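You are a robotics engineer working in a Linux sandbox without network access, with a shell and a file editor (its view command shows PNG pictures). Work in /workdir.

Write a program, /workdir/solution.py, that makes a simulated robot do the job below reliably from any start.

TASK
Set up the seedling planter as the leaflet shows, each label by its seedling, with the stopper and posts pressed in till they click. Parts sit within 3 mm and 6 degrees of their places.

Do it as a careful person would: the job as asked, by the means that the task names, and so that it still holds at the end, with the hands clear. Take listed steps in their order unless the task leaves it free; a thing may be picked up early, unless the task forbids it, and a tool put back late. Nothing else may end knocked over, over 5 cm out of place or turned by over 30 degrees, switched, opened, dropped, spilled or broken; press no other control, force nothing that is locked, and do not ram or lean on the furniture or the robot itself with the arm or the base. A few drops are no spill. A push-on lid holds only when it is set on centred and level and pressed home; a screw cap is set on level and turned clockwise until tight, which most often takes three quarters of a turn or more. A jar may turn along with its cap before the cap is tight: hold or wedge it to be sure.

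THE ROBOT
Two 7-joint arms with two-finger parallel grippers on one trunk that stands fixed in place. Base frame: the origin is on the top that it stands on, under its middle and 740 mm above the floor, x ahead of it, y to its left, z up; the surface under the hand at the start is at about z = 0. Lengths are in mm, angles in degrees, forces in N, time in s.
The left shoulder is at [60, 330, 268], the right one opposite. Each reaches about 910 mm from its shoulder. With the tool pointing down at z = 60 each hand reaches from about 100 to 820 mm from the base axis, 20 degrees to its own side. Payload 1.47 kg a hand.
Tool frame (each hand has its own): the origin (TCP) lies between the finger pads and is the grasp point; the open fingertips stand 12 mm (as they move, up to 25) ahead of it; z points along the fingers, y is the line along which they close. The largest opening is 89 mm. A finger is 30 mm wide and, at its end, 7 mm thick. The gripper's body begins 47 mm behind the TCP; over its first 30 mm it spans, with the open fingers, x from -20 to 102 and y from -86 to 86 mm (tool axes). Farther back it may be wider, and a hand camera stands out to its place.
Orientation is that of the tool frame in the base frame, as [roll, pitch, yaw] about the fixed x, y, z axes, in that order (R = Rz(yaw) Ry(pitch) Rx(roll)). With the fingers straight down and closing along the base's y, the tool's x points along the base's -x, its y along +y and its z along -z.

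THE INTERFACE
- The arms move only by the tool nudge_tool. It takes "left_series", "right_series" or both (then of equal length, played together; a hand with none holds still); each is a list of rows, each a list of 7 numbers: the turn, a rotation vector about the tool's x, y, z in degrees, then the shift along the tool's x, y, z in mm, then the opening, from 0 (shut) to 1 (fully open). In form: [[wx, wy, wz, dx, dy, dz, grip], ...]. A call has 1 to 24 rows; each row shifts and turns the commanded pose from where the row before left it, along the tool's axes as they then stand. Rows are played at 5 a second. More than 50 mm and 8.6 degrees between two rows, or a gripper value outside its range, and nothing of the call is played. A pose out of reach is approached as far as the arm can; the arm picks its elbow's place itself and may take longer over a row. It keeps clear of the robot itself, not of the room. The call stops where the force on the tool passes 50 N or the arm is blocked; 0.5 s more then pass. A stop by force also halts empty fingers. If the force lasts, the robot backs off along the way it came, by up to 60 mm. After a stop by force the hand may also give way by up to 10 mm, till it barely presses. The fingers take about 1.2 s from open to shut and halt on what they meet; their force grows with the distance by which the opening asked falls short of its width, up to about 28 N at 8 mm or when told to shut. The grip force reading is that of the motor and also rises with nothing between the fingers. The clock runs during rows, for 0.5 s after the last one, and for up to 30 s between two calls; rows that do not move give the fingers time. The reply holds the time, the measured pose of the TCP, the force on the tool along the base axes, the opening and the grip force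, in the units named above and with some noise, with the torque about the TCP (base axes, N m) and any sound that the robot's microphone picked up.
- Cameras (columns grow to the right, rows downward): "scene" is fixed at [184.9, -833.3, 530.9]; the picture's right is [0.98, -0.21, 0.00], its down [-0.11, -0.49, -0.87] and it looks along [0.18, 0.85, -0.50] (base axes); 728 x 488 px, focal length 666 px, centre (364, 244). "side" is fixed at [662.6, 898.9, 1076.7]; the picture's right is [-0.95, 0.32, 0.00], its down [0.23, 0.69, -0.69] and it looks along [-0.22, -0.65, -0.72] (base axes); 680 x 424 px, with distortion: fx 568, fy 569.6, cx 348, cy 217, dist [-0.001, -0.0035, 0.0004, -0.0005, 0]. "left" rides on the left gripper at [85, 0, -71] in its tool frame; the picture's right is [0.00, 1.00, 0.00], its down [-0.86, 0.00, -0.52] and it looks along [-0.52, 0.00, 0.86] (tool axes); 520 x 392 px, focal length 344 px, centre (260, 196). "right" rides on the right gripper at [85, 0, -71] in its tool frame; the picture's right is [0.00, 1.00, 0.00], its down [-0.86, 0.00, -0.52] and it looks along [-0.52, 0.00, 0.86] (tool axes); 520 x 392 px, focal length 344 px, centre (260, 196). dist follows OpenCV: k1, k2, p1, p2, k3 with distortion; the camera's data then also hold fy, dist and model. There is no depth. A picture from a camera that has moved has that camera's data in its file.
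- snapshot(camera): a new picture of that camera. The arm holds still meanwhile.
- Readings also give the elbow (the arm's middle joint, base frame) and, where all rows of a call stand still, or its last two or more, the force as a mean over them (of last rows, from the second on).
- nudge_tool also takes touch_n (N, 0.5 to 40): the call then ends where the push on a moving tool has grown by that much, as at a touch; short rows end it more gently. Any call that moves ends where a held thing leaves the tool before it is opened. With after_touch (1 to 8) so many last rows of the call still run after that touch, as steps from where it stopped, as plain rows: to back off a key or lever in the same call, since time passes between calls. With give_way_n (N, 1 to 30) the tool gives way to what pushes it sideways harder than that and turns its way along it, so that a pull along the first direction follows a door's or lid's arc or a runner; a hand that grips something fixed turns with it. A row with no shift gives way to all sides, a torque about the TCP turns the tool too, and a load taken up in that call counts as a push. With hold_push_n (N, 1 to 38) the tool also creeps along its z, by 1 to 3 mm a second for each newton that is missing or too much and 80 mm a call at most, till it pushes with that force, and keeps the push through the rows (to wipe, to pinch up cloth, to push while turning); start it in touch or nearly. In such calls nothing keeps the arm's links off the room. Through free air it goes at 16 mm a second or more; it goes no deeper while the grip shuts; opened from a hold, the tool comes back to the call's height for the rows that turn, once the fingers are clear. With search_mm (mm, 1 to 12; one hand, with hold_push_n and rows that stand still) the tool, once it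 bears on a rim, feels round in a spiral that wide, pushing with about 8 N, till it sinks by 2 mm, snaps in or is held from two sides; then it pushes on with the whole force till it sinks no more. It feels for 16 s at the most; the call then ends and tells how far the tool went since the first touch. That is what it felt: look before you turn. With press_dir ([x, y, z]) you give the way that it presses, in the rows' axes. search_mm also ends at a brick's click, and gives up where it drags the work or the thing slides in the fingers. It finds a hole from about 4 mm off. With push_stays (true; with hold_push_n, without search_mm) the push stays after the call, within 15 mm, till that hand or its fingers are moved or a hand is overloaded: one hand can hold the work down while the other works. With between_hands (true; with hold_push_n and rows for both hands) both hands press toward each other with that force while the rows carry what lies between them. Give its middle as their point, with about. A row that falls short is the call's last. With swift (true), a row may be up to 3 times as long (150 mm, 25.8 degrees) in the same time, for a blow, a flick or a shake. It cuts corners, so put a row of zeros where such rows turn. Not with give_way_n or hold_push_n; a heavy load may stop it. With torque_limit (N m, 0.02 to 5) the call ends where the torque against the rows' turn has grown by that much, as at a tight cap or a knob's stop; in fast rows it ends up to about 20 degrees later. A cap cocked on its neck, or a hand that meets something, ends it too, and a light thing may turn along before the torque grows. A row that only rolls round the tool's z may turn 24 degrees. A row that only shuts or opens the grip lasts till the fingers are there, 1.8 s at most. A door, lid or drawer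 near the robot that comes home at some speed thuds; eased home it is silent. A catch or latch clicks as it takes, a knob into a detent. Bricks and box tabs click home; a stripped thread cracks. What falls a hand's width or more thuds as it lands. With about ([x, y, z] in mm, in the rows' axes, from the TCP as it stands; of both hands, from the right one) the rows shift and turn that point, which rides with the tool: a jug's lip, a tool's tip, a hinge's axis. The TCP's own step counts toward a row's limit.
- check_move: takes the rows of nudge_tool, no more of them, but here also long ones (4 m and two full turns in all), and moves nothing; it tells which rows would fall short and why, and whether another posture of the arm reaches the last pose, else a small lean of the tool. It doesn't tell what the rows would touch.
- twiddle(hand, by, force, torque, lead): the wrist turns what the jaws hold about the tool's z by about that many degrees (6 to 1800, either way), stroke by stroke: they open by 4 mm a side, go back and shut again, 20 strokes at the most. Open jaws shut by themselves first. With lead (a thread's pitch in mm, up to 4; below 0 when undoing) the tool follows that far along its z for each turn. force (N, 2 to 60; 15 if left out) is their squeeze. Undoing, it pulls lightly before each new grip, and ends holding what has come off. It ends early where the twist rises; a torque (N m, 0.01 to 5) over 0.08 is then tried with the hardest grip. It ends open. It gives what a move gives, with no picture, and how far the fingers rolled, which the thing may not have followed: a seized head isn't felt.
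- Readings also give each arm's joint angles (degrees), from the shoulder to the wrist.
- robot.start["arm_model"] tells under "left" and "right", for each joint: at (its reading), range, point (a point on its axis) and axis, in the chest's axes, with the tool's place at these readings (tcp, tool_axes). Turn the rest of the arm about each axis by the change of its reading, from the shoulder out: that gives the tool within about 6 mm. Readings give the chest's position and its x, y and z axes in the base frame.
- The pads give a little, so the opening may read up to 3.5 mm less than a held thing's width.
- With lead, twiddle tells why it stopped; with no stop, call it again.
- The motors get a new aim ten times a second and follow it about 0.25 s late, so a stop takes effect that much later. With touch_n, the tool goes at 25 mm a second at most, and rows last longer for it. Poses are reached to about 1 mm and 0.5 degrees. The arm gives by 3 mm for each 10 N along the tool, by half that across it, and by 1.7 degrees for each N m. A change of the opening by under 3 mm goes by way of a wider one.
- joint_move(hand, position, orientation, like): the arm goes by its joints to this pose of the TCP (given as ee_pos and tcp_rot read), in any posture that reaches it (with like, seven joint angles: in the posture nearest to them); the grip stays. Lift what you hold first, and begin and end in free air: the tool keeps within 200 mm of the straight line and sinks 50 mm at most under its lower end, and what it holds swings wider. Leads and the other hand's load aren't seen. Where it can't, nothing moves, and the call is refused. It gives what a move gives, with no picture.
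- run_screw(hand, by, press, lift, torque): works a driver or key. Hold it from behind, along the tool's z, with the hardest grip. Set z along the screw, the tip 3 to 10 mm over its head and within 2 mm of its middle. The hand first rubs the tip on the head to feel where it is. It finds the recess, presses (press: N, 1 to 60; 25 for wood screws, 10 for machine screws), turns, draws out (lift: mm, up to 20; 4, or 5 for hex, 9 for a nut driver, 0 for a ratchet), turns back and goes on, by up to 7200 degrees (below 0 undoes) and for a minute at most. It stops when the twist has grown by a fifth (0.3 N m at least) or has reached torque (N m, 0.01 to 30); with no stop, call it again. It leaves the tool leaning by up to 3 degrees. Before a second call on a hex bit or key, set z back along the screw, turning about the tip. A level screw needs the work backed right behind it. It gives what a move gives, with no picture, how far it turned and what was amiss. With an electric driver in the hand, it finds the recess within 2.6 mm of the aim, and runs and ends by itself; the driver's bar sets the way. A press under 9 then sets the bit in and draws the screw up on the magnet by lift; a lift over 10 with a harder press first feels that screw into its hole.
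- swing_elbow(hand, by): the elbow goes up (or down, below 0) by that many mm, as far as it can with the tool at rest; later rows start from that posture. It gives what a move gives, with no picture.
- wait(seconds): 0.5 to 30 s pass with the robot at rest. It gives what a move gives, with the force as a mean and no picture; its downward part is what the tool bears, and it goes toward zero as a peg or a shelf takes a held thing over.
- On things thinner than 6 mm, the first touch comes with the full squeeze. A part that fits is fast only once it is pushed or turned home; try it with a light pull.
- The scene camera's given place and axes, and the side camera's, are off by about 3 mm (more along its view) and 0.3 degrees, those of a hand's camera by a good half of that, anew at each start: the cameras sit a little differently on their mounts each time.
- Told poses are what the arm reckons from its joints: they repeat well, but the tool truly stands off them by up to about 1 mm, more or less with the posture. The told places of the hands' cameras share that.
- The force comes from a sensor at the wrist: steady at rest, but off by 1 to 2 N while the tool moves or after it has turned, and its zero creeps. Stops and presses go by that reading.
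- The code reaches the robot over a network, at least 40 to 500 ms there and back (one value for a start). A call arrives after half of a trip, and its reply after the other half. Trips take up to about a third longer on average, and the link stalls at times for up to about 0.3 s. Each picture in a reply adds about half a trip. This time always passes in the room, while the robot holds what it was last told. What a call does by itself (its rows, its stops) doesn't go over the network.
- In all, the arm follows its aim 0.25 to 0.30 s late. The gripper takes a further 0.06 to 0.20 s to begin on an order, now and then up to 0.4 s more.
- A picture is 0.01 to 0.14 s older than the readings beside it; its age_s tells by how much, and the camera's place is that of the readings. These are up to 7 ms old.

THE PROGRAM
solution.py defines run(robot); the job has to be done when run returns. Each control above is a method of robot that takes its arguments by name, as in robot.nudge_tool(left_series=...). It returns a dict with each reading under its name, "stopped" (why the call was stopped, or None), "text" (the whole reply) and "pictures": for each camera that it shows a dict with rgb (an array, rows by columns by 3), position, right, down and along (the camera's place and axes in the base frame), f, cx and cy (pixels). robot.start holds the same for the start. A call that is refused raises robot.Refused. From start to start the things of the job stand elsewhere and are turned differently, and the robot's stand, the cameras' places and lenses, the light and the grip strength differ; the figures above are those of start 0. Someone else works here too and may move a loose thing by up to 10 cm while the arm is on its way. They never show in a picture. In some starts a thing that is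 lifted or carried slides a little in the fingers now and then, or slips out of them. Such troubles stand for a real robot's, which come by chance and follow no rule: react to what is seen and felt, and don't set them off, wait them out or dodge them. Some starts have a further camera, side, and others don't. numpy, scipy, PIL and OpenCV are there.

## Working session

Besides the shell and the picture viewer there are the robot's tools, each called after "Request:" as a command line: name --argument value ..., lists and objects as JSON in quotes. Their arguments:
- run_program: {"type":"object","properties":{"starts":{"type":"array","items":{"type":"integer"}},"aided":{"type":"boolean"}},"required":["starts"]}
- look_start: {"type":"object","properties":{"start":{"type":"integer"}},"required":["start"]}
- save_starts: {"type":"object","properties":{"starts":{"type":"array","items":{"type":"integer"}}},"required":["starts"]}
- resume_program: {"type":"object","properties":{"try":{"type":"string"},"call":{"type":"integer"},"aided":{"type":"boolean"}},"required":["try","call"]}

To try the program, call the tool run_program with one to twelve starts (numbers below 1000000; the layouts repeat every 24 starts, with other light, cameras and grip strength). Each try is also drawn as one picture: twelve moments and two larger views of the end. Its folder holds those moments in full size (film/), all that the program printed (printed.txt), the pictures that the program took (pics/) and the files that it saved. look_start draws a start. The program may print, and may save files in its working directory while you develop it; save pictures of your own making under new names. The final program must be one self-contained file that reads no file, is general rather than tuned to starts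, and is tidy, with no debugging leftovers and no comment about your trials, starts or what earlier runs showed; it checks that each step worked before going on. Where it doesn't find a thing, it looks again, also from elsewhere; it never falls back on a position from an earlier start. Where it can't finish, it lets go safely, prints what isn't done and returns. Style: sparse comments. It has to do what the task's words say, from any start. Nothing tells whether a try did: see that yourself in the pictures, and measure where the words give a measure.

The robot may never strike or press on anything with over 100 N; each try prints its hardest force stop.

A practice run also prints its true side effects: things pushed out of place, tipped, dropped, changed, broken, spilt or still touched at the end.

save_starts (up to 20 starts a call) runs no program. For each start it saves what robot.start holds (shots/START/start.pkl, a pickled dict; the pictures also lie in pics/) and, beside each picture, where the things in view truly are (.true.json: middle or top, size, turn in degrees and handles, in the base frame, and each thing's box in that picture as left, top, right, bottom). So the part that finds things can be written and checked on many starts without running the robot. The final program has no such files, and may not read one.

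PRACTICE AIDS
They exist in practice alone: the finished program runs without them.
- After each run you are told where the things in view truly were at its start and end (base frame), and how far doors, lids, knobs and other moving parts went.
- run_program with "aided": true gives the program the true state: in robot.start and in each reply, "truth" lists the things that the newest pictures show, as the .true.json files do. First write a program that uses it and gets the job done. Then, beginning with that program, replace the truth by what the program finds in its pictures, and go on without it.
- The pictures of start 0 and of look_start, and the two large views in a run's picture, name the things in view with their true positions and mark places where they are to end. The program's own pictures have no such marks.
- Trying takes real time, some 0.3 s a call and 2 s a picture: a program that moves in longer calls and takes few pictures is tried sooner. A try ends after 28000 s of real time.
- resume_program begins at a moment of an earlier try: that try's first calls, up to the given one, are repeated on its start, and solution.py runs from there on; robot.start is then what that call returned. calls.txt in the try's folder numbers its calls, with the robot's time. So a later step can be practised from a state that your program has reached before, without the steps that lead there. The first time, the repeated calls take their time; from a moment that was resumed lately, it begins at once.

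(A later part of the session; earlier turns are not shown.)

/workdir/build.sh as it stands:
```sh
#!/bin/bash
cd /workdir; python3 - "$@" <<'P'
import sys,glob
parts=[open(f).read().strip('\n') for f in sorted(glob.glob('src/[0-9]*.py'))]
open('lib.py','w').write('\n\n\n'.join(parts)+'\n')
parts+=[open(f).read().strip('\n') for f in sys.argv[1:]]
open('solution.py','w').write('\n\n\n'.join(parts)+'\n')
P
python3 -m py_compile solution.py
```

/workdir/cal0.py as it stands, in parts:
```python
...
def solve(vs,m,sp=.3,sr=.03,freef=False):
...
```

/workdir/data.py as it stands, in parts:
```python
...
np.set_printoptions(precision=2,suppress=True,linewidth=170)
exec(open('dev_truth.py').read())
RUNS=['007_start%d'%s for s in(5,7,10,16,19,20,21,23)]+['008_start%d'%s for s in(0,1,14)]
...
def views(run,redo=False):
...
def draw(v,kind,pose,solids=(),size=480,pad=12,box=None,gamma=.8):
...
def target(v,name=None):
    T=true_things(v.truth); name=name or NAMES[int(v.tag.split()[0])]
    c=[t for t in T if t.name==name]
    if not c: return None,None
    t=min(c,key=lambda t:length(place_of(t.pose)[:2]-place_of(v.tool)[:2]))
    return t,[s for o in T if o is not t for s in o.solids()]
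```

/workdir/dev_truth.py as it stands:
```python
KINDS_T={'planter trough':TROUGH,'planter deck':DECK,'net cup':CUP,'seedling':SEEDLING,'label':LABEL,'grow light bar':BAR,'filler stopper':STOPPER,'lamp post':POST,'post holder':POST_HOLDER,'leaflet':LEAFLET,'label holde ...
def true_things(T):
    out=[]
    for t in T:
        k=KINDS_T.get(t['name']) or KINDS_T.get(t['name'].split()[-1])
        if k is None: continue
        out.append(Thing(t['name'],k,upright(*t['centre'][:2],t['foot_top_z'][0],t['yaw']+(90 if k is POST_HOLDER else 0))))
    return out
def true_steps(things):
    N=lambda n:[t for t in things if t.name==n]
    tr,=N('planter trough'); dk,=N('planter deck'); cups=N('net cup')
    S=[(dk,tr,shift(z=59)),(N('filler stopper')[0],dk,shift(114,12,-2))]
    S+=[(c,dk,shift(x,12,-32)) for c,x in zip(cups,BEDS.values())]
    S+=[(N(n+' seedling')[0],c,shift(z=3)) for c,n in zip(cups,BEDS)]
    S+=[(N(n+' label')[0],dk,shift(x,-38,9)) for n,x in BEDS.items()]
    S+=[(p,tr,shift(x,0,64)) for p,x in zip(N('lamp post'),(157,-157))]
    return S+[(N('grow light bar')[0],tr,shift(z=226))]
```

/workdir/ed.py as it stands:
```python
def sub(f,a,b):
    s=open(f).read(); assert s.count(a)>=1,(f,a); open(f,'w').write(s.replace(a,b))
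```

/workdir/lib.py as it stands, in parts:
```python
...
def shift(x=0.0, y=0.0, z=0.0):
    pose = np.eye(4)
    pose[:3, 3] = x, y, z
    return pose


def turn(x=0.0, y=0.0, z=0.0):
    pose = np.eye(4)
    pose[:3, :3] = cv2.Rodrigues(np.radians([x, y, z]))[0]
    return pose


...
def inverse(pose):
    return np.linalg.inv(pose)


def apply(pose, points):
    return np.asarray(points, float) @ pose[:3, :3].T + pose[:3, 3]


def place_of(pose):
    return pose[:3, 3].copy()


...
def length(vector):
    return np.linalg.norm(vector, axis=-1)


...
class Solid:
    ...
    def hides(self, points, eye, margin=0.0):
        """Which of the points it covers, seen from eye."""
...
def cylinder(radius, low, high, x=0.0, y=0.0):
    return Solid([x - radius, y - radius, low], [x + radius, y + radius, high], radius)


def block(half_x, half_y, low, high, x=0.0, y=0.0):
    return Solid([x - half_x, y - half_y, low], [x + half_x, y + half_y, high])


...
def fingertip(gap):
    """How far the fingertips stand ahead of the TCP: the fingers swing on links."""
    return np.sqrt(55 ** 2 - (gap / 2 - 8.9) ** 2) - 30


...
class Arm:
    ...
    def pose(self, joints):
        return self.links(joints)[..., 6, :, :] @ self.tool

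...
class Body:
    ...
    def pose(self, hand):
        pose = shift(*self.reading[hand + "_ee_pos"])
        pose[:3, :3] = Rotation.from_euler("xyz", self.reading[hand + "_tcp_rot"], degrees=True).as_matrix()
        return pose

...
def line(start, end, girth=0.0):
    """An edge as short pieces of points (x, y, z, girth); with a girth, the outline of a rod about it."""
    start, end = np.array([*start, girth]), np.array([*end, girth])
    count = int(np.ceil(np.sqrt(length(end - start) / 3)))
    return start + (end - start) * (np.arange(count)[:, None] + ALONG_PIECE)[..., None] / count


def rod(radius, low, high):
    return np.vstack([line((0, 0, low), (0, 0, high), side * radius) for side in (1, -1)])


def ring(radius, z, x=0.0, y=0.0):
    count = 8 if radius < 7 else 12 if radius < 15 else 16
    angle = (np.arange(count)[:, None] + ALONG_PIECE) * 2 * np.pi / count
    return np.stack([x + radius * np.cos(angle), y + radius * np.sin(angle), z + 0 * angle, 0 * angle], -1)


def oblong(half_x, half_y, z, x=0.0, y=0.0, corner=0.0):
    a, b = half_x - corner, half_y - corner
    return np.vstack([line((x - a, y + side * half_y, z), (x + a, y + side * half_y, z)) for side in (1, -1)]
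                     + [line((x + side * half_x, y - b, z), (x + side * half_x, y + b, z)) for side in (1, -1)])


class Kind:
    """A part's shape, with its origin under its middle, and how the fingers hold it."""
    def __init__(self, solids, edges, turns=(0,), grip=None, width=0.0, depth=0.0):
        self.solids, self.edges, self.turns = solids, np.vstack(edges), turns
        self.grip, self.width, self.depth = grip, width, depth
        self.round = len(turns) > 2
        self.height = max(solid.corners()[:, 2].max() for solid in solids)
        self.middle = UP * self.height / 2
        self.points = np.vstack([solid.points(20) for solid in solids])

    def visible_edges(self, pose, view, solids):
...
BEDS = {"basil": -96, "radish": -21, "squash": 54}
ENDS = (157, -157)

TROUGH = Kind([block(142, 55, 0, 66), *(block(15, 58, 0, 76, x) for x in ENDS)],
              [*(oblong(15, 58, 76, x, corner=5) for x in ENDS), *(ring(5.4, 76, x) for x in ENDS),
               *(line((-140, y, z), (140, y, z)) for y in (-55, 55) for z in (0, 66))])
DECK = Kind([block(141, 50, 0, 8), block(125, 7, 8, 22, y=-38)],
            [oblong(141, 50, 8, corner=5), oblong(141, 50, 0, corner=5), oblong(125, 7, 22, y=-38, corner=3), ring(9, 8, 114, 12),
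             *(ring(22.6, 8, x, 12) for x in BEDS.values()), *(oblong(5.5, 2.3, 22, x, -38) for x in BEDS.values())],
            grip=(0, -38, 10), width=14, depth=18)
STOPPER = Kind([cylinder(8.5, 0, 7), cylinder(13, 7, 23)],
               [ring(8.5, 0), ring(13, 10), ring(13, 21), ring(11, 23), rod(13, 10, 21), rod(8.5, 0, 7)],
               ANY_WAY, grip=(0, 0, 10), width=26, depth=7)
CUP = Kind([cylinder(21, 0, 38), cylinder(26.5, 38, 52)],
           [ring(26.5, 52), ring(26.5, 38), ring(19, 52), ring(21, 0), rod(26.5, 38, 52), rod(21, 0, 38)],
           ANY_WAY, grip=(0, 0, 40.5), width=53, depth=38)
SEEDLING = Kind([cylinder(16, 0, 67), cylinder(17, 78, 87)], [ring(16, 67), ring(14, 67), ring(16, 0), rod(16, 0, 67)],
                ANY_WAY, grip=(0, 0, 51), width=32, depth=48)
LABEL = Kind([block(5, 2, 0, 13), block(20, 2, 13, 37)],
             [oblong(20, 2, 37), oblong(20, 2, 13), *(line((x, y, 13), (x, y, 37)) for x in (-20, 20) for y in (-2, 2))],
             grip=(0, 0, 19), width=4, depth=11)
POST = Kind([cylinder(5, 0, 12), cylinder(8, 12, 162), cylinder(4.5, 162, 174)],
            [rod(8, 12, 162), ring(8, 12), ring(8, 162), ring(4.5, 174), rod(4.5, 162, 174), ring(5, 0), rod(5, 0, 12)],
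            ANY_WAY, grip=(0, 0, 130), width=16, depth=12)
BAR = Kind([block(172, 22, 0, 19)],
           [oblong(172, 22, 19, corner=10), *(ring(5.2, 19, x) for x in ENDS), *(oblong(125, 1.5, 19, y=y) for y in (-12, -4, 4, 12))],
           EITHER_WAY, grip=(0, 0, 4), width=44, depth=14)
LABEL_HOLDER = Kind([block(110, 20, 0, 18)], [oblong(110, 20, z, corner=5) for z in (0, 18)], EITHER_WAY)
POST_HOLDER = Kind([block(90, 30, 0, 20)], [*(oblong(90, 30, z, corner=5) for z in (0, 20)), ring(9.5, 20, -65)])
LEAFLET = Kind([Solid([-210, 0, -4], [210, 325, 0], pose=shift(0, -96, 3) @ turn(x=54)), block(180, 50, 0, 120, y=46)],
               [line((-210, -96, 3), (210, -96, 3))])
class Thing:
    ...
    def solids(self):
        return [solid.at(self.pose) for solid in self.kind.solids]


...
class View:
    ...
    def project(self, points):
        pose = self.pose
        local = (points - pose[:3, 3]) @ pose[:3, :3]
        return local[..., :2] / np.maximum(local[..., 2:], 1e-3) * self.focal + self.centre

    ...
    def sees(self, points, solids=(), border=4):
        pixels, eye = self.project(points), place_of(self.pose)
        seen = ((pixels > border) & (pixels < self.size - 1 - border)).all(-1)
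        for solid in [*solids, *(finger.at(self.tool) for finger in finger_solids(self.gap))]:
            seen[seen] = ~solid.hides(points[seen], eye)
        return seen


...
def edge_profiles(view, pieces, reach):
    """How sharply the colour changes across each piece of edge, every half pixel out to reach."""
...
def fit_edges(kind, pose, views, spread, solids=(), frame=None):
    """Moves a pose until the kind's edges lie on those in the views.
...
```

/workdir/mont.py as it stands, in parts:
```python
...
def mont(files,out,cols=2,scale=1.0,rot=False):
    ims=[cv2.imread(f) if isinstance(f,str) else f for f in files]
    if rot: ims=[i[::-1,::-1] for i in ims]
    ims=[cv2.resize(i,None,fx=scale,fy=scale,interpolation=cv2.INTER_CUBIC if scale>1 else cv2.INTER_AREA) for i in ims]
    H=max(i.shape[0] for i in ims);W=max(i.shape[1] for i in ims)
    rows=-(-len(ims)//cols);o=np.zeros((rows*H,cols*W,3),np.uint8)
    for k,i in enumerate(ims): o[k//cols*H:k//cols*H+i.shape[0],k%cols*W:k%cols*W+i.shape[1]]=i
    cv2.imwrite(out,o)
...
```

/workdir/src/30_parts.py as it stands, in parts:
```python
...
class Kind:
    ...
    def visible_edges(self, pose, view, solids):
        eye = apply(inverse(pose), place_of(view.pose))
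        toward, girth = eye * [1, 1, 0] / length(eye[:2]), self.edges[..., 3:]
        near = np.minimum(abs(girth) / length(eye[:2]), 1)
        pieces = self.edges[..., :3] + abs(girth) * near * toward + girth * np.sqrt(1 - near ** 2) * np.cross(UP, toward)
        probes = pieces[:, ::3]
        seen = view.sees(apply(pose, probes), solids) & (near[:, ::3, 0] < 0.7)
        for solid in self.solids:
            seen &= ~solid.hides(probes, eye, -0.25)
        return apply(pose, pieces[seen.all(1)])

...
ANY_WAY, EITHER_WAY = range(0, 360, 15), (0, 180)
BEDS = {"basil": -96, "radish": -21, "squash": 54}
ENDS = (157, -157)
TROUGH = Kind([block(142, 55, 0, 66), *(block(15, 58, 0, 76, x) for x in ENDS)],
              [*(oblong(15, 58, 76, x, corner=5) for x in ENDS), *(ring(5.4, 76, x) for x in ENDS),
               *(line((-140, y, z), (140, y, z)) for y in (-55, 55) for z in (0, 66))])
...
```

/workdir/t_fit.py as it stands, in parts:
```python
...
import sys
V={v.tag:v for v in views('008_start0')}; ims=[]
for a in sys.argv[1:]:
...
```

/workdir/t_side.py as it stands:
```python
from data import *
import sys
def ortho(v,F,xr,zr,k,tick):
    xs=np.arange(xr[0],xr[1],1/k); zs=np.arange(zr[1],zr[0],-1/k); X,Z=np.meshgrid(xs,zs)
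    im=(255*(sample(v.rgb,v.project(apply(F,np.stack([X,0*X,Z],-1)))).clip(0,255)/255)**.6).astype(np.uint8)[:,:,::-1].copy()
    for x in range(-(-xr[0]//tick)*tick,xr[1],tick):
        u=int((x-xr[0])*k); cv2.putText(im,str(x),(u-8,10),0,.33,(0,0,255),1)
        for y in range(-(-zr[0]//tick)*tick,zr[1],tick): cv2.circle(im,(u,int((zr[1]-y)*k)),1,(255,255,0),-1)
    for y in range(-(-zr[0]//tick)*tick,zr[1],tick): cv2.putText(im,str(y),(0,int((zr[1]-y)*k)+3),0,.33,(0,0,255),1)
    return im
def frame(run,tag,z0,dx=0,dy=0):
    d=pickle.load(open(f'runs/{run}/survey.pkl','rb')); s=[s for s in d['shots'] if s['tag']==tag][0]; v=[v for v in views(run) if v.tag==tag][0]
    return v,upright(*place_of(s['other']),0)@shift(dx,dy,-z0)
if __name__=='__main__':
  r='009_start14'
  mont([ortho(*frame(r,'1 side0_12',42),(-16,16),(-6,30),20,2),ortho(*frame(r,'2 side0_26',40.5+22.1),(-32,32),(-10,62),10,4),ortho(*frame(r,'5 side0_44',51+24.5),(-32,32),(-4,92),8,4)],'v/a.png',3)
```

View /workdir/v/a.png

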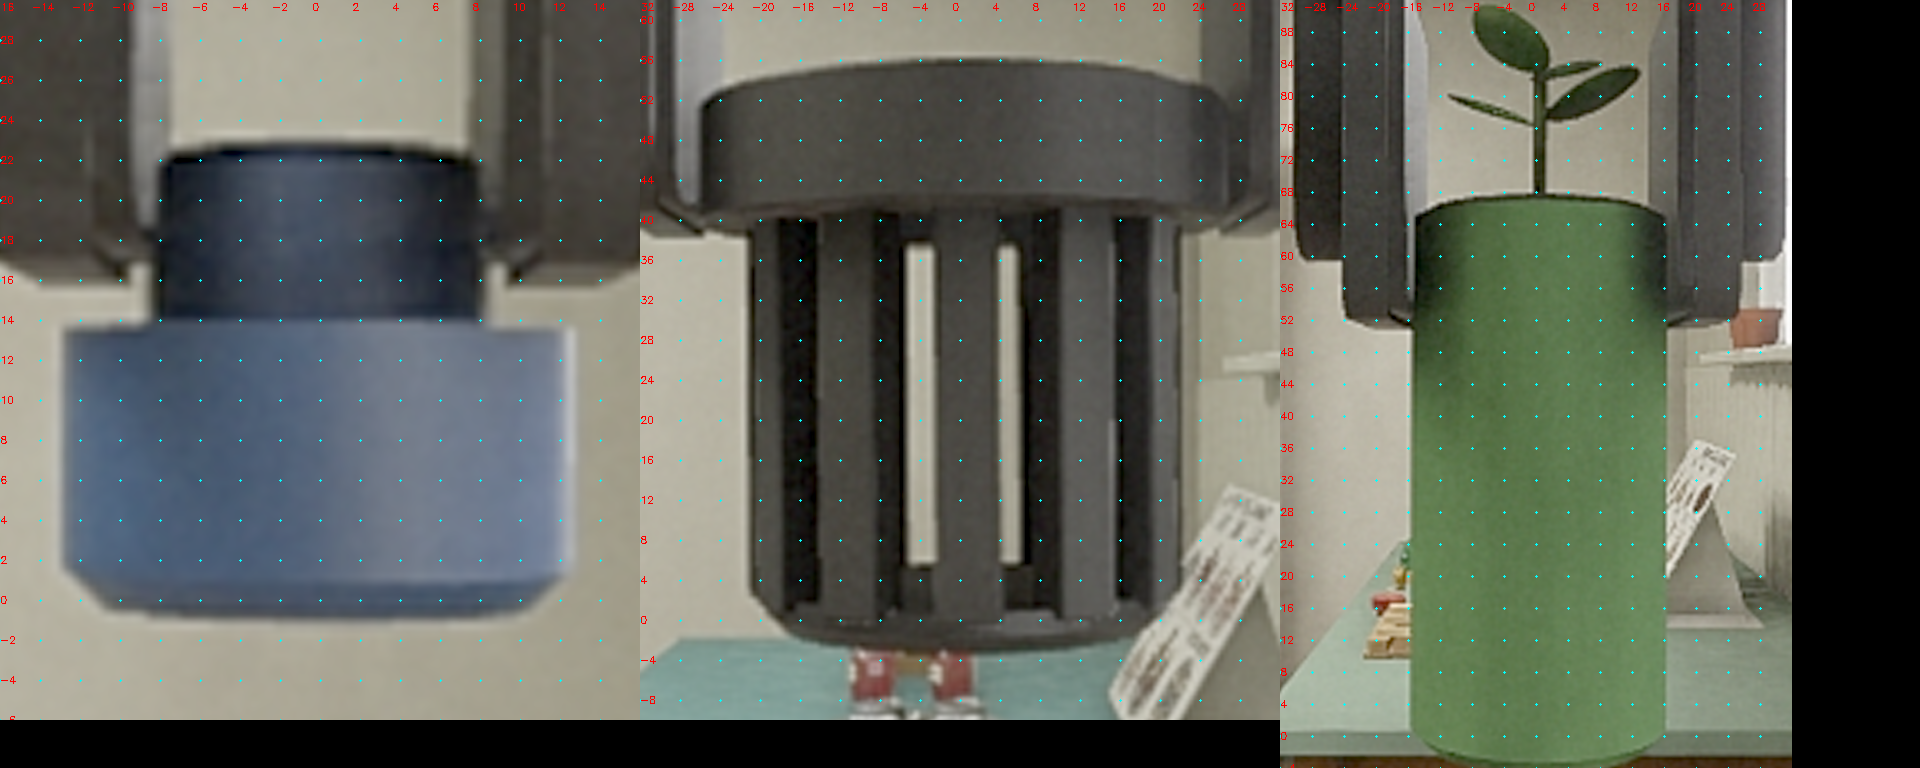

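Request:
run_program --starts '[0]' --aided true

```text
start 0: the program ran to its end; ended at 219 s after 115 calls; force stops 0; side effects: none; picture: runs/010_start0/film.png
truly, at the start (base frame, mm): planter trough middle [345.0, 38.0, 38.0], turned -95.0 degrees; planter deck middle [492.0, 318.0, 11.0], turned -2.0 degrees; net cup middle [485.0, 48.0, 26.0], turned 75.0 degrees; basil seedling middle [276.0, -304.0, 44.0], turned 119.0 degrees; basil label middle [435.0, -376.0, 26.0], turned -90.0 degrees; net cup middle [198.0, -191.0, 26.0], turned 169.0 degrees; radish seedling middle [362.0, -389.0, 44.0], turned -13.0 degrees; radish label middle [436.0, -216.0, 26.0], turned -90.0 degrees; net cup middle [531.0, -228.0, 26.0], turned 79.0 degrees; squash seedling middle [266.0, -215.0, 44.0], turned -92.0 degrees; squash label middle [435.0, -296.0, 26.0], turned -90.0 degrees; grow light bar middle [191.0, 53.0, 10.0], turned -94.0 degrees; filler stopper middle [254.0, 402.0, 12.0], turned -116.0 degrees; lamp post middle [358.0, 447.0, 95.0], turned -84.0 degrees; lamp post middle [423.0, 454.0, 95.0], turned -84.0 degrees; leaflet middle [689.0, -20.0, 133.0], turned -87.0 degrees
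truly, at the end (base frame, mm): planter trough middle [345.0, 38.0, 38.0], turned -95.0 degrees; planter deck middle [492.0, 318.0, 11.0], turned -2.0 degrees; net cup middle [485.0, 48.0, 26.0], turned 75.0 degrees; basil seedling middle [276.0, -304.0, 44.0], turned 119.0 degrees; basil label middle [435.0, -376.0, 26.0], turned -90.0 degrees; net cup middle [198.0, -191.0, 26.0], turned 169.0 degrees; radish seedling middle [362.0, -389.0, 44.0], turned -13.0 degrees; radish label middle [435.0, -216.0, 26.0], turned -90.0 degrees; net cup middle [531.0, -228.0, 26.0], turned 79.0 degrees; squash seedling middle [266.0, -215.0, 44.0], turned -92.0 degrees; squash label middle [435.0, -296.0, 26.0], turned -90.0 degrees; grow light bar middle [191.0, 52.0, 10.0], turned -94.0 degrees; filler stopper middle [254.0, 402.0, 12.0], turned -116.0 degrees; lamp post middle [359.0, 447.0, 95.0], turned -84.0 degrees; lamp post middle [423.0, 454.0, 95.0], turned -84.0 degrees; post holder middle [358.0, 447.0, 10.0], turned -84.0 degrees
```

```bash
cd /workdir && python3 - <<'E'
from t_side import *
r='010_start0'; print([v.tag for v in views(r)][12:],[v.tag for v in views('009_start0')][12:])
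a=np.hstack([ortho(*frame(r,'9 side90_18',19+24.6),(-24,24),(-4,40),12,2),ortho(*frame(r,'9 side0_18',19+24.6),(-8,8),(-4,40),12,2),ortho(*frame(r,'11 side0_10',155),(-12,12),(-4,40),12,2),ortho(*frame(r,'11 side0_150',155),(-12,12),(136,180),12,2)])
b=ortho(*frame(r,'13 side90_10',27.4),(-180,180),(-10,35),3.73,10)
c=ortho(*frame('009_start0','0 side90_11',35),(-180,180),(-10,35),3.73,10)
d=ortho(*frame('009_start0','0 side0_11',35,0,-141),(-110,110),(-6,30),6.1,5)
w=min(x.shape[1] for x in(a,b,c,d)); cv2.imwrite('v/a.png',np.vstack([x[:,:w] for x in(a,b,c,d)]))
E
```

```text
['survey', 'survey', 'survey', 'survey', 'survey', '9 lifted', '11 side0_10', '11 side0_150', '13 lifted'] ['survey', '0 side0_11', '0 side90_11']
```

View /workdir/v/a.png

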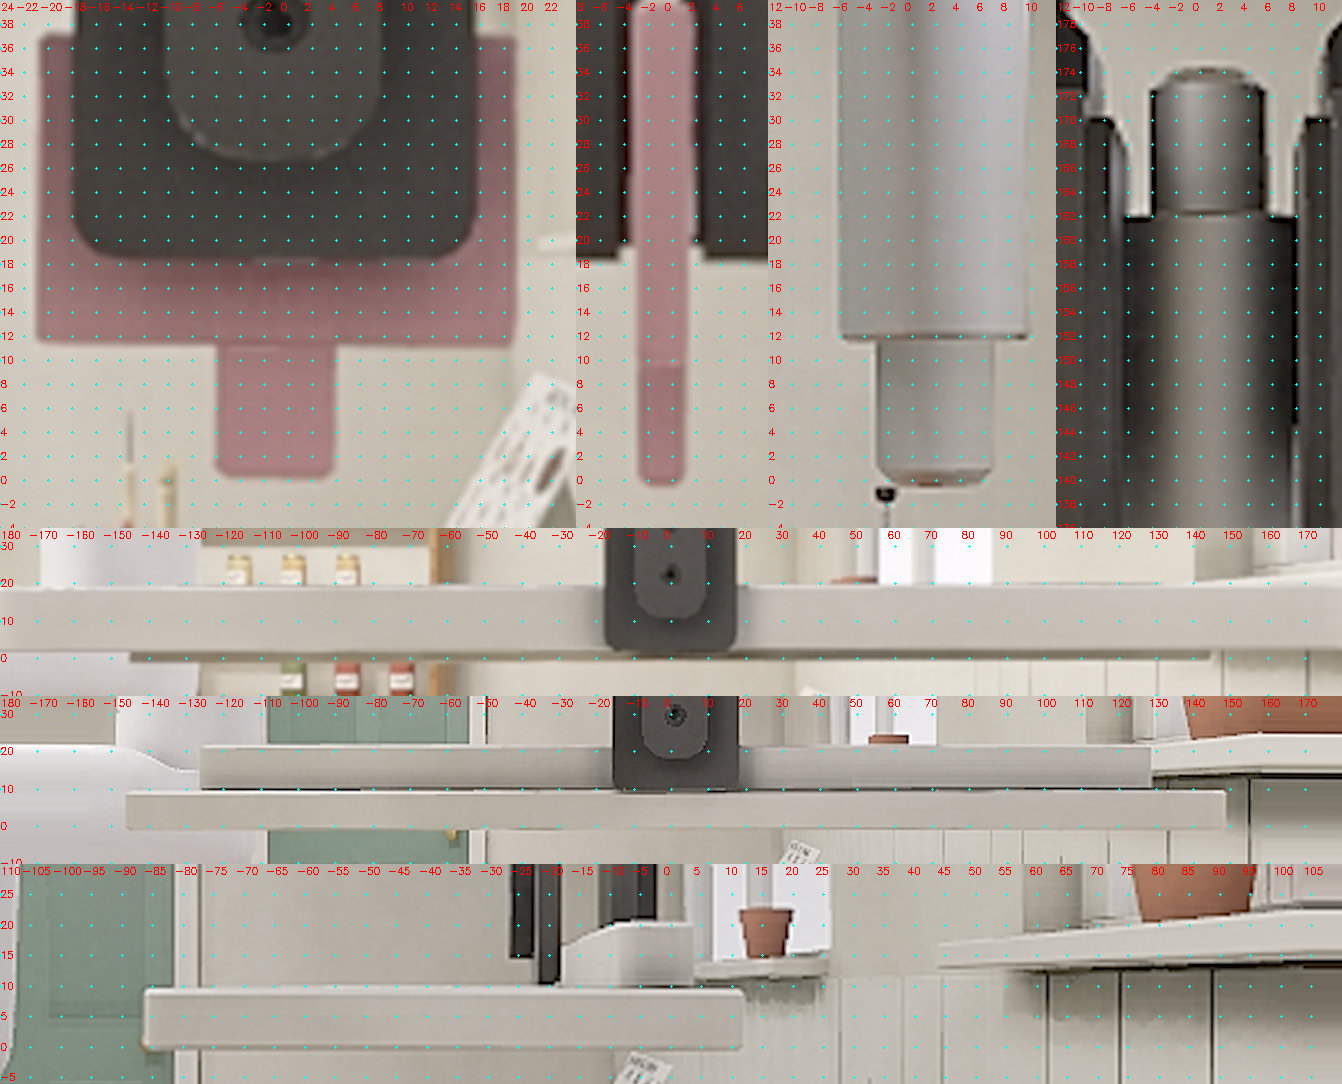

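```bash
cd /workdir && python3 - <<'E'
s=open('src/30_parts.py').read()
a=s.index('TROUGH = Kind'); b=s.index('LEAFLET = Kind')
s=s[:a]+'''TROUGH = Kind([block(142, 55, 0, 66), *(block(15, 58, 0, 76, x) for x in ENDS)],
              [*(oblong(15, 58, 76, x, corner=5) for x in ENDS), *(ring(5.4, 76, x) for x in ENDS),
               *(line((-140, y, z), (140, y, z)) for y in (-55, 55) for z in (0, 66))])
DECK = Kind([block(141, 50, 0, 10), block(125, 7, 10, 22, y=-38)],
            [oblong(141, 50, 10, corner=5), oblong(141, 50, 0, corner=5), oblong(125, 7, 22, y=-38, corner=3), ring(9, 10, 114, 12),
             *(ring(22.6, z, x, 12) for x in BEDS.values() for z in (0, 10)), *(oblong(5.5, 2.3, 21, x, -38) for x in BEDS.values())],
            grip=(0, -38, 11.5), width=14, depth=18)
STOPPER = Kind([cylinder(8, 0, 9), cylinder(12.8, 9, 21), cylinder(11, 21, 23)],
               [ring(8, 1), ring(12.8, 9), ring(12.8, 21), ring(11, 23), rod(12.8, 9, 21), rod(8, 1, 9)],
               ANY_WAY, grip=(0, 0, 11), width=26, depth=9)
CUP = Kind([cylinder(18.5, 0, 3), cylinder(21.5, 3, 40), cylinder(26.2, 40, 52)],
           [ring(26.2, 52), ring(26.2, 40), ring(18.6, 52), ring(21.5, 3), rod(26.2, 40, 52), rod(21.5, 3, 40)],
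           ANY_WAY, grip=(0, 0, 42), width=52, depth=40)
SEEDLING = Kind([cylinder(15.8, 0, 65), cylinder(17, 76, 87)], [ring(15.8, 65), ring(14.4, 65.5), ring(15.8, 1), rod(15.8, 1, 65)],
                ANY_WAY, grip=(0, 0, 50.5), width=32, depth=48)
LABEL = Kind([block(5, 2, 0, 11), block(20, 2, 11, 37)],
             [oblong(20, 2, 37), oblong(20, 2, 11), np.vstack([line((x, y, 11), (x, y, 37)) for x in (-20, 20) for y in (-2, 2)])],
             grip=(0, 0, 17), width=4, depth=11)
POST = Kind([cylinder(4.9, 0, 12), cylinder(7.9, 12, 162), cylinder(4.9, 162, 174)],
            [rod(7.9, 12, 162), ring(7.9, 12), ring(7.9, 162), ring(3.7, 174), rod(4.9, 162, 173), ring(4.9, 1), rod(4.9, 1, 12)],
            ANY_WAY, grip=(0, 0, 130), width=16, depth=12)
BAR = Kind([block(135, 10, 0, 2.5), block(172, 22, 2.5, 18.5)],
           [oblong(172, 22, 18.5, corner=10), *(ring(5.2, 18.5, x) for x in ENDS), *(oblong(125, 1.5, 19, y=y) for y in (-12, -4, 4, 12))],
           EITHER_WAY, grip=(0, 0, 4), width=44, depth=12)
LABEL_HOLDER = Kind([block(110, 20, 0, 18)], [oblong(110, 20, z, corner=5) for z in (0, 18)], EITHER_WAY)
POST_HOLDER = Kind([block(90, 30, 0, 20)], [*(oblong(90, 30, z, corner=5) for z in (0, 20)), ring(9.5, 20, -65)])
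'''+s[b:]
open('src/30_parts.py','w').write(s)
from ed import sub
sub('dev_truth.py',"(90 if k is POST_HOLDER else 0))))","(90 if k is POST_HOLDER else 0))))\n        out[-1].tilt=t['tilt']\n        if t['tilt']>170: out[-1].local=out[-1].local@shift(z=k.height)@turn(x=180)")
E
./build.sh; cat > t_dims.py <<'E'
src=open('lib.py').read().replace("self.solids, self.edges, self.turns =","self.prims = edges; self.solids, self.edges, self.turns =")
import sys,types; m=types.ModuleType('lib'); exec(src,m.__dict__); sys.modules['lib']=m
from data import *
acc=collections.defaultdict(list); Q=collections.defaultdict(list)
for run in RUNS:
  for v in views(run):
    if v.tag.split()[-1] in('lifted','over','near','shut'): continue
    T=true_things(v.truth)
    for t in T:
        k=t.kind; d=length(place_of(t.pose)-place_of(v.pose))
        if k is LEAFLET or t.tilt or d>(300 if k.round or k is LABEL else 600) or t.pose[2,3]>100: continue
        if len(sys.argv)>1 and t.name.split()[-1] not in sys.argv: continue
        sol=[s for o in T if o is not t for s in o.solids()]
        p,q,n=fit_edges(k,t.pose,[v],[1.5,1.5,.1,.03,.03,0 if k.round else .7],sol)
        if n<12: continue
        nm=t.name if 'holder' in t.name else t.name.split()[-1]; Q[nm].append(q)
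        for i,e in enumerate(k.prims):
            P=Kind(k.solids,[e]).visible_edges(p,v,sol)
            if not len(P): continue
            st,ac=edge_profiles(v,P,3); j=st[:,1:-1].argmax(1)+1; r=np.arange(len(P)); a,b,c=st[r,j-1],st[r,j],st[r,j+1]
            off=(j-6)/2+(c-a)/(4*(2*b-a-c)+1e-9); ok=(b>.1)&(b>=a)&(b>=c)
            L=apply(inverse(p),P); lo,hi=e[...,:2].min((0,1)),e[...,:2].max((0,1)); cen=(lo+hi)/2; D=L[...,:2]-cen
            circ=e[...,3].any() or np.ptp(length(e[...,:2]-cen))<.1
            if circ: G=[np.concatenate([D/length(D)[...,None],0*D[...,:1]],-1),0*L]
            else:
                tx=np.ptp(L[...,0],axis=1)[:,None]<.01; ty=np.ptp(L[...,1],axis=1)[:,None]<.01
                G=[np.stack([np.sign(D[...,0].round(2))*tx,0*D[...,0],0*D[...,0]],-1),np.stack([0*D[...,0],np.sign(D[...,1].round(2))*ty,0*D[...,0]],-1)]
            G+=[0*L+x for x in np.eye(3)[[2,0,1]]]
            J=np.stack([((v.project(apply(p,L+.1*g))-v.project(P))*ac).sum(-1).mean(1)*10 for g in G],1)
            acc[nm,i,str(np.r_[cen,(hi-lo)/2,e[...,2].mean(),abs(e[...,3]).max()].round(1).tolist())].append(np.c_[J,off,ok])
for key in sorted(acc):
    A=np.vstack(acc[key]); f=A[:,-1].mean(); A=A[A[:,-1]>0]; J,y=A[:,:5],A[:,5]; x=np.zeros(5)
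    for _ in range(20): w=1/(1+((y-J@x)/.5)**2); x=np.linalg.solve((J.T*w)@J+np.eye(5)*.5,(J.T*w)@y)
    print(key[0],key[2],len(A),round(f,2),'grow',x[:2],'dz %.2f'%x[2],'move',x[3:],'res %.2f'%(np.median(abs(y-J@x))*1.5))
print({k:np.percentile(q,[5,50]).round(2).tolist() for k,q in Q.items()})
E
python3 t_dims.py
```

```text
bar [0.0, 0.0, 172.0, 22.0, 18.5, 0.0] 1436 0.99 grow [0.04 0.01] dz -0.30 move [ 0.03 -0.07] res 0.18
bar [157.0, 0.0, 5.2, 5.2, 18.5, 0.0] 398 1.0 grow [-0.15  0.  ] dz 0.23 move [ 0.01 -0.02] res 0.22
bar [-157.0, 0.0, 5.2, 5.2, 18.5, 0.0] 393 1.0 grow [-0.13  0.  ] dz 0.30 move [-0.06  0.01] res 0.26
bar [0.0, -12.0, 125.0, 1.5, 19.0, 0.0] 1263 1.0 grow [0.04 0.02] dz -0.05 move [-0.01 -0.04] res 0.20
bar [0.0, -4.0, 125.0, 1.5, 19.0, 0.0] 1271 1.0 grow [0.05 0.02] dz -0.01 move [-0.02 -0.01] res 0.19
bar [0.0, 4.0, 125.0, 1.5, 19.0, 0.0] 1262 0.99 grow [0.03 0.03] dz 0.03 move [0.01 0.02] res 0.20
bar [0.0, 12.0, 125.0, 1.5, 19.0, 0.0] 1218 1.0 grow [0.01 0.02] dz 0.05 move [0.   0.04] res 0.22
cup [0.0, 0.0, 26.2, 26.2, 52.0, 0.0] 544 0.95 grow [-0.02 -0.  ] dz -0.05 move [0.02 0.02] res 0.43
cup [0.0, 0.0, 26.2, 26.2, 40.0, 0.0] 233 0.89 grow [ 0.16 -0.  ] dz 0.32 move [ 0.01 -0.02] res 0.16
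cup [0.0, 0.0, 18.6, 18.6, 52.0, 0.0] 519 0.93 grow [-0.22  0.  ] dz 0.12 move [-0.03 -0.01] res 0.18
cup [0.0, 0.0, 21.5, 21.5, 3.0, 0.0] 75 0.96 grow [0.15 0.  ] dz 0.39 move [ 0.02 -0.04] res 0.62
cup [0.0, 0.0, 0.0, 0.0, 46.0, 26.2] 163 1.0 grow [0.2 0. ] dz 0.00 move [-0.01 -0.01] res 0.18
cup [0.0, 0.0, 0.0, 0.0, 21.5, 21.5] 17 1.0 grow [0.25 0.  ] dz 0.00 move [-0.02  0.02] res 0.26
deck [0.0, 0.0, 141.0, 50.0, 10.0, 0.0] 1889 0.99 grow [-0.05  0.03] dz -0.10 move [ 0.36 -0.03] res 0.23
deck [0.0, 0.0, 141.0, 50.0, 0.0, 0.0] 536 0.83 grow [-0.95 -0.72] dz 0.76 move [0.26 0.1 ] res 0.58
deck [0.0, -38.0, 125.0, 7.0, 22.0, 0.0] 1513 0.86 grow [-0.35 -0.03] dz 0.08 move [0.21 0.02] res 0.25
deck [114.0, 12.0, 9.0, 9.0, 10.0, 0.0] 663 1.0 grow [-0.3 -0. ] dz -0.28 move [0.25 0.04] res 0.23
deck [-96.0, 12.0, 22.6, 22.6, 10.0, 0.0] 903 1.0 grow [-0.34  0.  ] dz -0.47 move [-0.31  0.01] res 0.22
deck [-21.0, 12.0, 22.6, 22.6, 10.0, 0.0] 1068 1.0 grow [-0.36 -0.  ] dz -0.41 move [-0.4   0.01] res 0.23
deck [54.0, 12.0, 22.6, 22.6, 10.0, 0.0] 1021 0.98 grow [-0.37 -0.  ] dz -0.46 move [-0.62 -0.01] res 0.22
label [0.0, 0.0, 20.0, 2.0, 37.0, 0.0] 326 0.98 grow [-0.15 -0.07] dz -0.39 move [ 0.06 -0.03] res 0.45
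label [0.0, 0.0, 20.0, 2.0, 11.0, 0.0] 162 0.98 grow [-0.23  0.03] dz 0.00 move [0.15 0.02] res 0.73
label [0.0, 0.0, 20.0, 2.0, 24.0, 0.0] 244 0.96 grow [-0.33  0.  ] dz -0.00 move [-0.09  0.01] res 0.41
label holder [0.0, 0.0, 110.0, 20.0, 0.0, 0.0] 205 0.92 grow [-0.06 -0.13] dz 0.37 move [-0.1   0.07] res 0.25
label holder [0.0, 0.0, 110.0, 20.0, 18.0, 0.0] 586 1.0 grow [0.1  0.04] dz -0.16 move [ 0.07 -0.03] res 0.14
post [0.0, 0.0, 0.0, 0.0, 87.0, 7.9] 175 0.95 grow [0.03 0.  ] dz 0.00 move [0.02 0.12] res 0.18
post [0.0, 0.0, 7.9, 7.9, 12.0, 0.0] 44 0.88 grow [ 0.08 -0.  ] dz -0.14 move [ 0.1  -0.17] res 0.25
post [0.0, 0.0, 7.9, 7.9, 162.0, 0.0] 104 0.98 grow [ 0.02 -0.  ] dz -0.06 move [-0.01 -0.  ] res 0.51
post [0.0, 0.0, 3.7, 3.7, 174.0, 0.0] 76 0.79 grow [-0.08  0.  ] dz 0.09 move [-0.   -0.21] res 0.49
post [0.0, 0.0, 0.0, 0.0, 167.5, 4.9] 41 0.85 grow [ 0.07 -0.  ] dz -0.00 move [-0.04  0.01] res 0.20
post holder [0.0, 0.0, 90.0, 30.0, 0.0, 0.0] 324 0.96 grow [-0.75 -0.78] dz -0.64 move [0.53 0.01] res 0.39
post holder [0.0, 0.0, 90.0, 30.0, 20.0, 0.0] 929 1.0 grow [0.02 0.01] dz -0.10 move [-0.02 -0.02] res 0.11
post holder [-65.0, 0.0, 9.5, 9.5, 20.0, 0.0] 448 1.0 grow [-0.19  0.  ] dz -0.39 move [-0.04 -0.02] res 0.22
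seedling [0.0, 0.0, 15.8, 15.8, 65.0, 0.0] 101 0.71 grow [-0.12  0.  ] dz 0.15 move [ 0.04 -0.  ] res 2.20
seedling [0.0, 0.0, 14.4, 14.4, 65.5, 0.0] 72 0.82 grow [ 0.01 -0.  ] dz -0.17 move [ 0.03 -0.02] res 0.16
seedling [0.0, 0.0, 15.8, 15.8, 1.0, 0.0] 83 1.0 grow [-0.19  0.  ] dz -0.39 move [-0.03  0.01] res 0.55
seedling [0.0, 0.0, 0.0, 0.0, 33.0, 15.8] 133 0.99 grow [0.09 0.  ] dz 0.00 move [-0.02  0.02] res 0.21
stopper [0.0, 0.0, 8.0, 8.0, 1.0, 0.0] 2 1.0 grow [0.29 0.  ] dz -0.16 move [-0.23 -0.1 ] res 0.05
stopper [0.0, 0.0, 12.8, 12.8, 9.0, 0.0] 30 0.94 grow [-0.05 -0.  ] dz -0.13 move [-0.01  0.01] res 0.20
stopper [0.0, 0.0, 12.8, 12.8, 21.0, 0.0] 80 0.98 grow [ 0.09 -0.  ] dz -0.08 move [-0.03 -0.02] res 0.18
stopper [0.0, 0.0, 11.0, 11.0, 23.0, 0.0] 70 0.8 grow [0.06 0.  ] dz 0.11 move [0.   0.06] res 0.40
stopper [0.0, 0.0, 0.0, 0.0, 15.0, 12.8] 29 1.0 grow [-0.06 -0.  ] dz -0.00 move [-0.02  0.03] res 0.26
trough [157.0, 0.0, 15.0, 58.0, 76.0, 0.0] 1147 0.99 grow [0.01 0.02] dz -0.08 move [-0.02  0.01] res 0.17
trough [-157.0, 0.0, 15.0, 58.0, 76.0, 0.0] 1152 1.0 grow [ 0.03 -0.02] dz -0.07 move [ 0.02 -0.05] res 0.17
trough [157.0, 0.0, 5.4, 5.4, 76.0, 0.0] 513 1.0 grow [-0.36 -0.  ] dz -0.64 move [ 0.01 -0.04] res 0.24
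trough [-157.0, 0.0, 5.4, 5.4, 76.0, 0.0] 512 1.0 grow [-0.4 -0. ] dz -0.61 move [-0.02 -0.09] res 0.29
trough [0.0, -55.0, 138.0, 0.0, 0.0, 0.0] 173 0.9 grow [0. 0.] dz 0.79 move [ 0.   -0.15] res 0.25
trough [0.0, -55.0, 138.0, 0.0, 66.0, 0.0] 621 0.97 grow [-0. -0.] dz -1.23 move [-0.   -1.16] res 0.71
trough [0.0, 55.0, 138.0, 0.0, 0.0, 0.0] 323 1.0 grow [-0. -0.] dz 0.61 move [-0.    0.07] res 0.27
trough [0.0, 55.0, 138.0, 0.0, 66.0, 0.0] 711 0.98 grow [-0. -0.] dz -0.88 move [-0.    0.87] res 0.65
{'deck': [0.65, 0.83], 'post holder': [0.83, 0.98], 'trough': [0.66, 0.81], 'bar': [0.93, 1.0], 'label holder': [0.84, 1.0], 'stopper': [0.81, 0.91], 'cup': [0.78, 0.9], 'seedling': [0.73, 0.9], 'post': [0.78, 0.82], 'label': [0.67, 0.86]}
```

```bash
cd /workdir && python3 - <<'E'
from ed import sub
f='src/30_parts.py'
sub(f,'"basil": -96, "radish": -21, "squash": 54','"basil": -97, "radish": -22, "squash": 53')
sub(f,'ring(22.6, z, x, 12) for x in BEDS.values() for z in (0, 10)','ring(22.25, 9.6, x, 12) for x in BEDS.values()')
sub(f,'ring(9, 10, 114, 12)','ring(8.7, 9.7, 114, 12)')
sub(f,'ring(5.4, 76, x)','ring(5.05, 75.4, x)')
sub(f,'26.2','26.35'); sub(f,'ring(18.6, 52)','ring(18.4, 52)'); sub(f,'21.5','21.7')
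sub(f,'ring(5.2, 18.5, x)','ring(5.05, 18.5, x)'); sub(f,'oblong(172, 22, 18.5,','oblong(172, 22, 18.1,'); sub(f,'oblong(125, 1.5, 19,','oblong(125, 1.5, 18.9,')
sub(f,'ring(9.5, 20, -65)','ring(9.3, 19.6, -65)')
sub(f,'solid.hides(probes, eye, -0.25)','solid.hides(probes + 2 * (eye - probes) / length(eye - probes)[..., None], eye, -0.2)')
E
./build.sh; python3 t_dims.py deck cup trough| cut -c1-130; python3 - <<'E'
from data import *
from scipy.ndimage import maximum_filter
Y,Z=np.meshgrid(np.arange(42,62,.5),np.arange(52,74,.5)); A=np.zeros(Y.shape); n=0
G=np.meshgrid(np.arange(-2,2.01,.25),np.arange(-2,2.01,.25)); 
for run in RUNS:
  for v in views(run):
    if v.tag!='survey': continue
    t,sol=target(v,'planter trough')
    if not t: continue
    p,q,m=fit_edges(TROUGH,t.pose,[v],[1.5,1.5,.1,.03,.03,.7],sol)
    if m<50: continue
    for s in(1,-1):
        P=apply(p,np.stack(np.broadcast_arrays(np.linspace(-60,60,7),s*Y.ravel()[:,None],Z.ravel()[:,None]),-1))
        if v.sees(P[300]).all(): e=edge_profiles(v,P,1)[0][:,2].reshape(Y.shape); A+=e/(e+.3); n+=1
A/=n; M=(A==maximum_filter(A,5))
print(sorted(zip(A[M].round(2).tolist(),Y[M].tolist(),Z[M].tolist()))[::-1][:8])
ims=[]
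for run,tag in(('008_start0','survey'),('008_start0','9 hover'),('008_start14','1 hover')):
    v=[v for v in views(run) if v.tag==tag][-1]; h=v.gap/2; t=fingertip(v.gap)
    K=Kind([block(1,1,900,901)],[line((16.2,s*a,z0),(16.2,s*b,z1)) for s in(1,-1) for a,z0,b,z1 in[(h+7,t-9,h+7,t-3),(h+12.5,t-35,h+12.5,t-12),(h+2,t,h+6,t)]])
    ims.append(draw(v,K,v.tool,(),500,box=(*v.project(apply(v.tool,[15,h+4,t-14])),90),gamma=.5))
mont(ims,'v/a.png',3)
E
```

```text
cup [0.0, 0.0, 26.3, 26.3, 52.0, 0.0] 557 0.95 grow [-0.14  0.  ] dz -0.12 move [0.05 0.02] res 0.46
cup [0.0, 0.0, 26.3, 26.3, 40.0, 0.0] 235 0.89 grow [ 0. -0.] dz 0.25 move [-0.01 -0.02] res 0.12
cup [0.0, 0.0, 18.4, 18.4, 52.0, 0.0] 531 0.94 grow [-0.02  0.  ] dz 0.09 move [-0.03 -0.  ] res 0.19
cup [0.0, 0.0, 21.7, 21.7, 3.0, 0.0] 75 0.96 grow [0. 0.] dz 0.35 move [ 0.05 -0.01] res 0.44
cup [0.0, 0.0, 0.0, 0.0, 46.0, 26.4] 167 1.0 grow [ 0.06 -0.  ] dz -0.00 move [ 0.   -0.01] res 0.15
cup [0.0, 0.0, 0.0, 0.0, 21.5, 21.7] 17 1.0 grow [ 0.07 -0.  ] dz -0.00 move [0.03 0.01] res 0.26
deck [0.0, 0.0, 141.0, 50.0, 10.0, 0.0] 1894 0.99 grow [-0.01  0.04] dz -0.23 move [ 0.05 -0.02] res 0.18
deck [0.0, 0.0, 141.0, 50.0, 0.0, 0.0] 541 0.83 grow [-0.81 -0.73] dz 0.66 move [-0.33  0.08] res 0.55
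deck [0.0, -38.0, 125.0, 7.0, 22.0, 0.0] 1523 0.86 grow [-0.21 -0.02] dz -0.02 move [-0.03  0.02] res 0.26
deck [114.0, 12.0, 8.7, 8.7, 9.7, 0.0] 660 1.0 grow [-0.01  0.  ] dz -0.19 move [-0.11  0.05] res 0.22
deck [-97.0, 12.0, 22.2, 22.2, 9.6, 0.0] 904 1.0 grow [-0.  0.] dz -0.31 move [ 0.09 -0.01] res 0.19
deck [-22.0, 12.0, 22.2, 22.2, 9.6, 0.0] 1071 1.0 grow [-0.02 -0.  ] dz -0.17 move [ 0.06 -0.02] res 0.17
deck [53.0, 12.0, 22.2, 22.2, 9.6, 0.0] 1040 1.0 grow [-0.03 -0.  ] dz -0.13 move [-0.1  0. ] res 0.17
deck [-97.0, -38.0, 5.5, 2.3, 21.0, 0.0] 536 0.98 grow [-0.29 -0.22] dz 0.61 move [0.08 0.07] res 0.32
deck [-22.0, -38.0, 5.5, 2.3, 21.0, 0.0] 587 0.97 grow [-0.37 -0.22] dz 0.60 move [-0.02  0.12] res 0.32
deck [53.0, -38.0, 5.5, 2.3, 21.0, 0.0] 602 0.97 grow [-0.35 -0.22] dz 0.66 move [-0.12  0.11] res 0.31
trough [157.0, 0.0, 15.0, 58.0, 76.0, 0.0] 1146 0.99 grow [0.01 0.  ] dz -0.07 move [-0.02  0.  ] res 0.17
trough [-157.0, 0.0, 15.0, 58.0, 76.0, 0.0] 1150 0.99 grow [ 0.02 -0.03] dz -0.06 move [ 0.03 -0.02] res 0.17
trough [157.0, 0.0, 5.0, 5.0, 75.4, 0.0] 513 1.0 grow [-0.01 -0.  ] dz -0.04 move [ 0.01 -0.03] res 0.22
trough [-157.0, 0.0, 5.0, 5.0, 75.4, 0.0] 513 1.0 grow [-0.05  0.  ] dz -0.05 move [-0.03 -0.04] res 0.23
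trough [0.0, -55.0, 138.0, 0.0, 0.0, 0.0] 172 0.89 grow [0. 0.] dz 0.80 move [ 0.   -0.17] res 0.22
trough [0.0, -55.0, 138.0, 0.0, 66.0, 0.0] 619 0.96 grow [-0. -0.] dz -1.25 move [-0.   -1.14] res 0.71
trough [0.0, 55.0, 138.0, 0.0, 0.0, 0.0] 323 1.0 grow [0. 0.] dz 0.80 move [-0.    0.16] res 0.26
trough [0.0, 55.0, 138.0, 0.0, 66.0, 0.0] 712 0.98 grow [-0. -0.] dz -0.92 move [-0.    0.94] res 0.63
{'deck': [0.72, 0.89], 'trough': [0.71, 0.84], 'cup': [0.79, 0.9]}
[(0.53, 56.0, 65.0), (0.48, 51.0, 62.0), (0.41, 53.0, 58.5), (0.4, 54.0, 68.5), (0.38, 58.0, 52.0), (0.37, 58.5, 58.5), (0.36, 52.5, 65.0), (0.28, 50.0, 53.0)]
```

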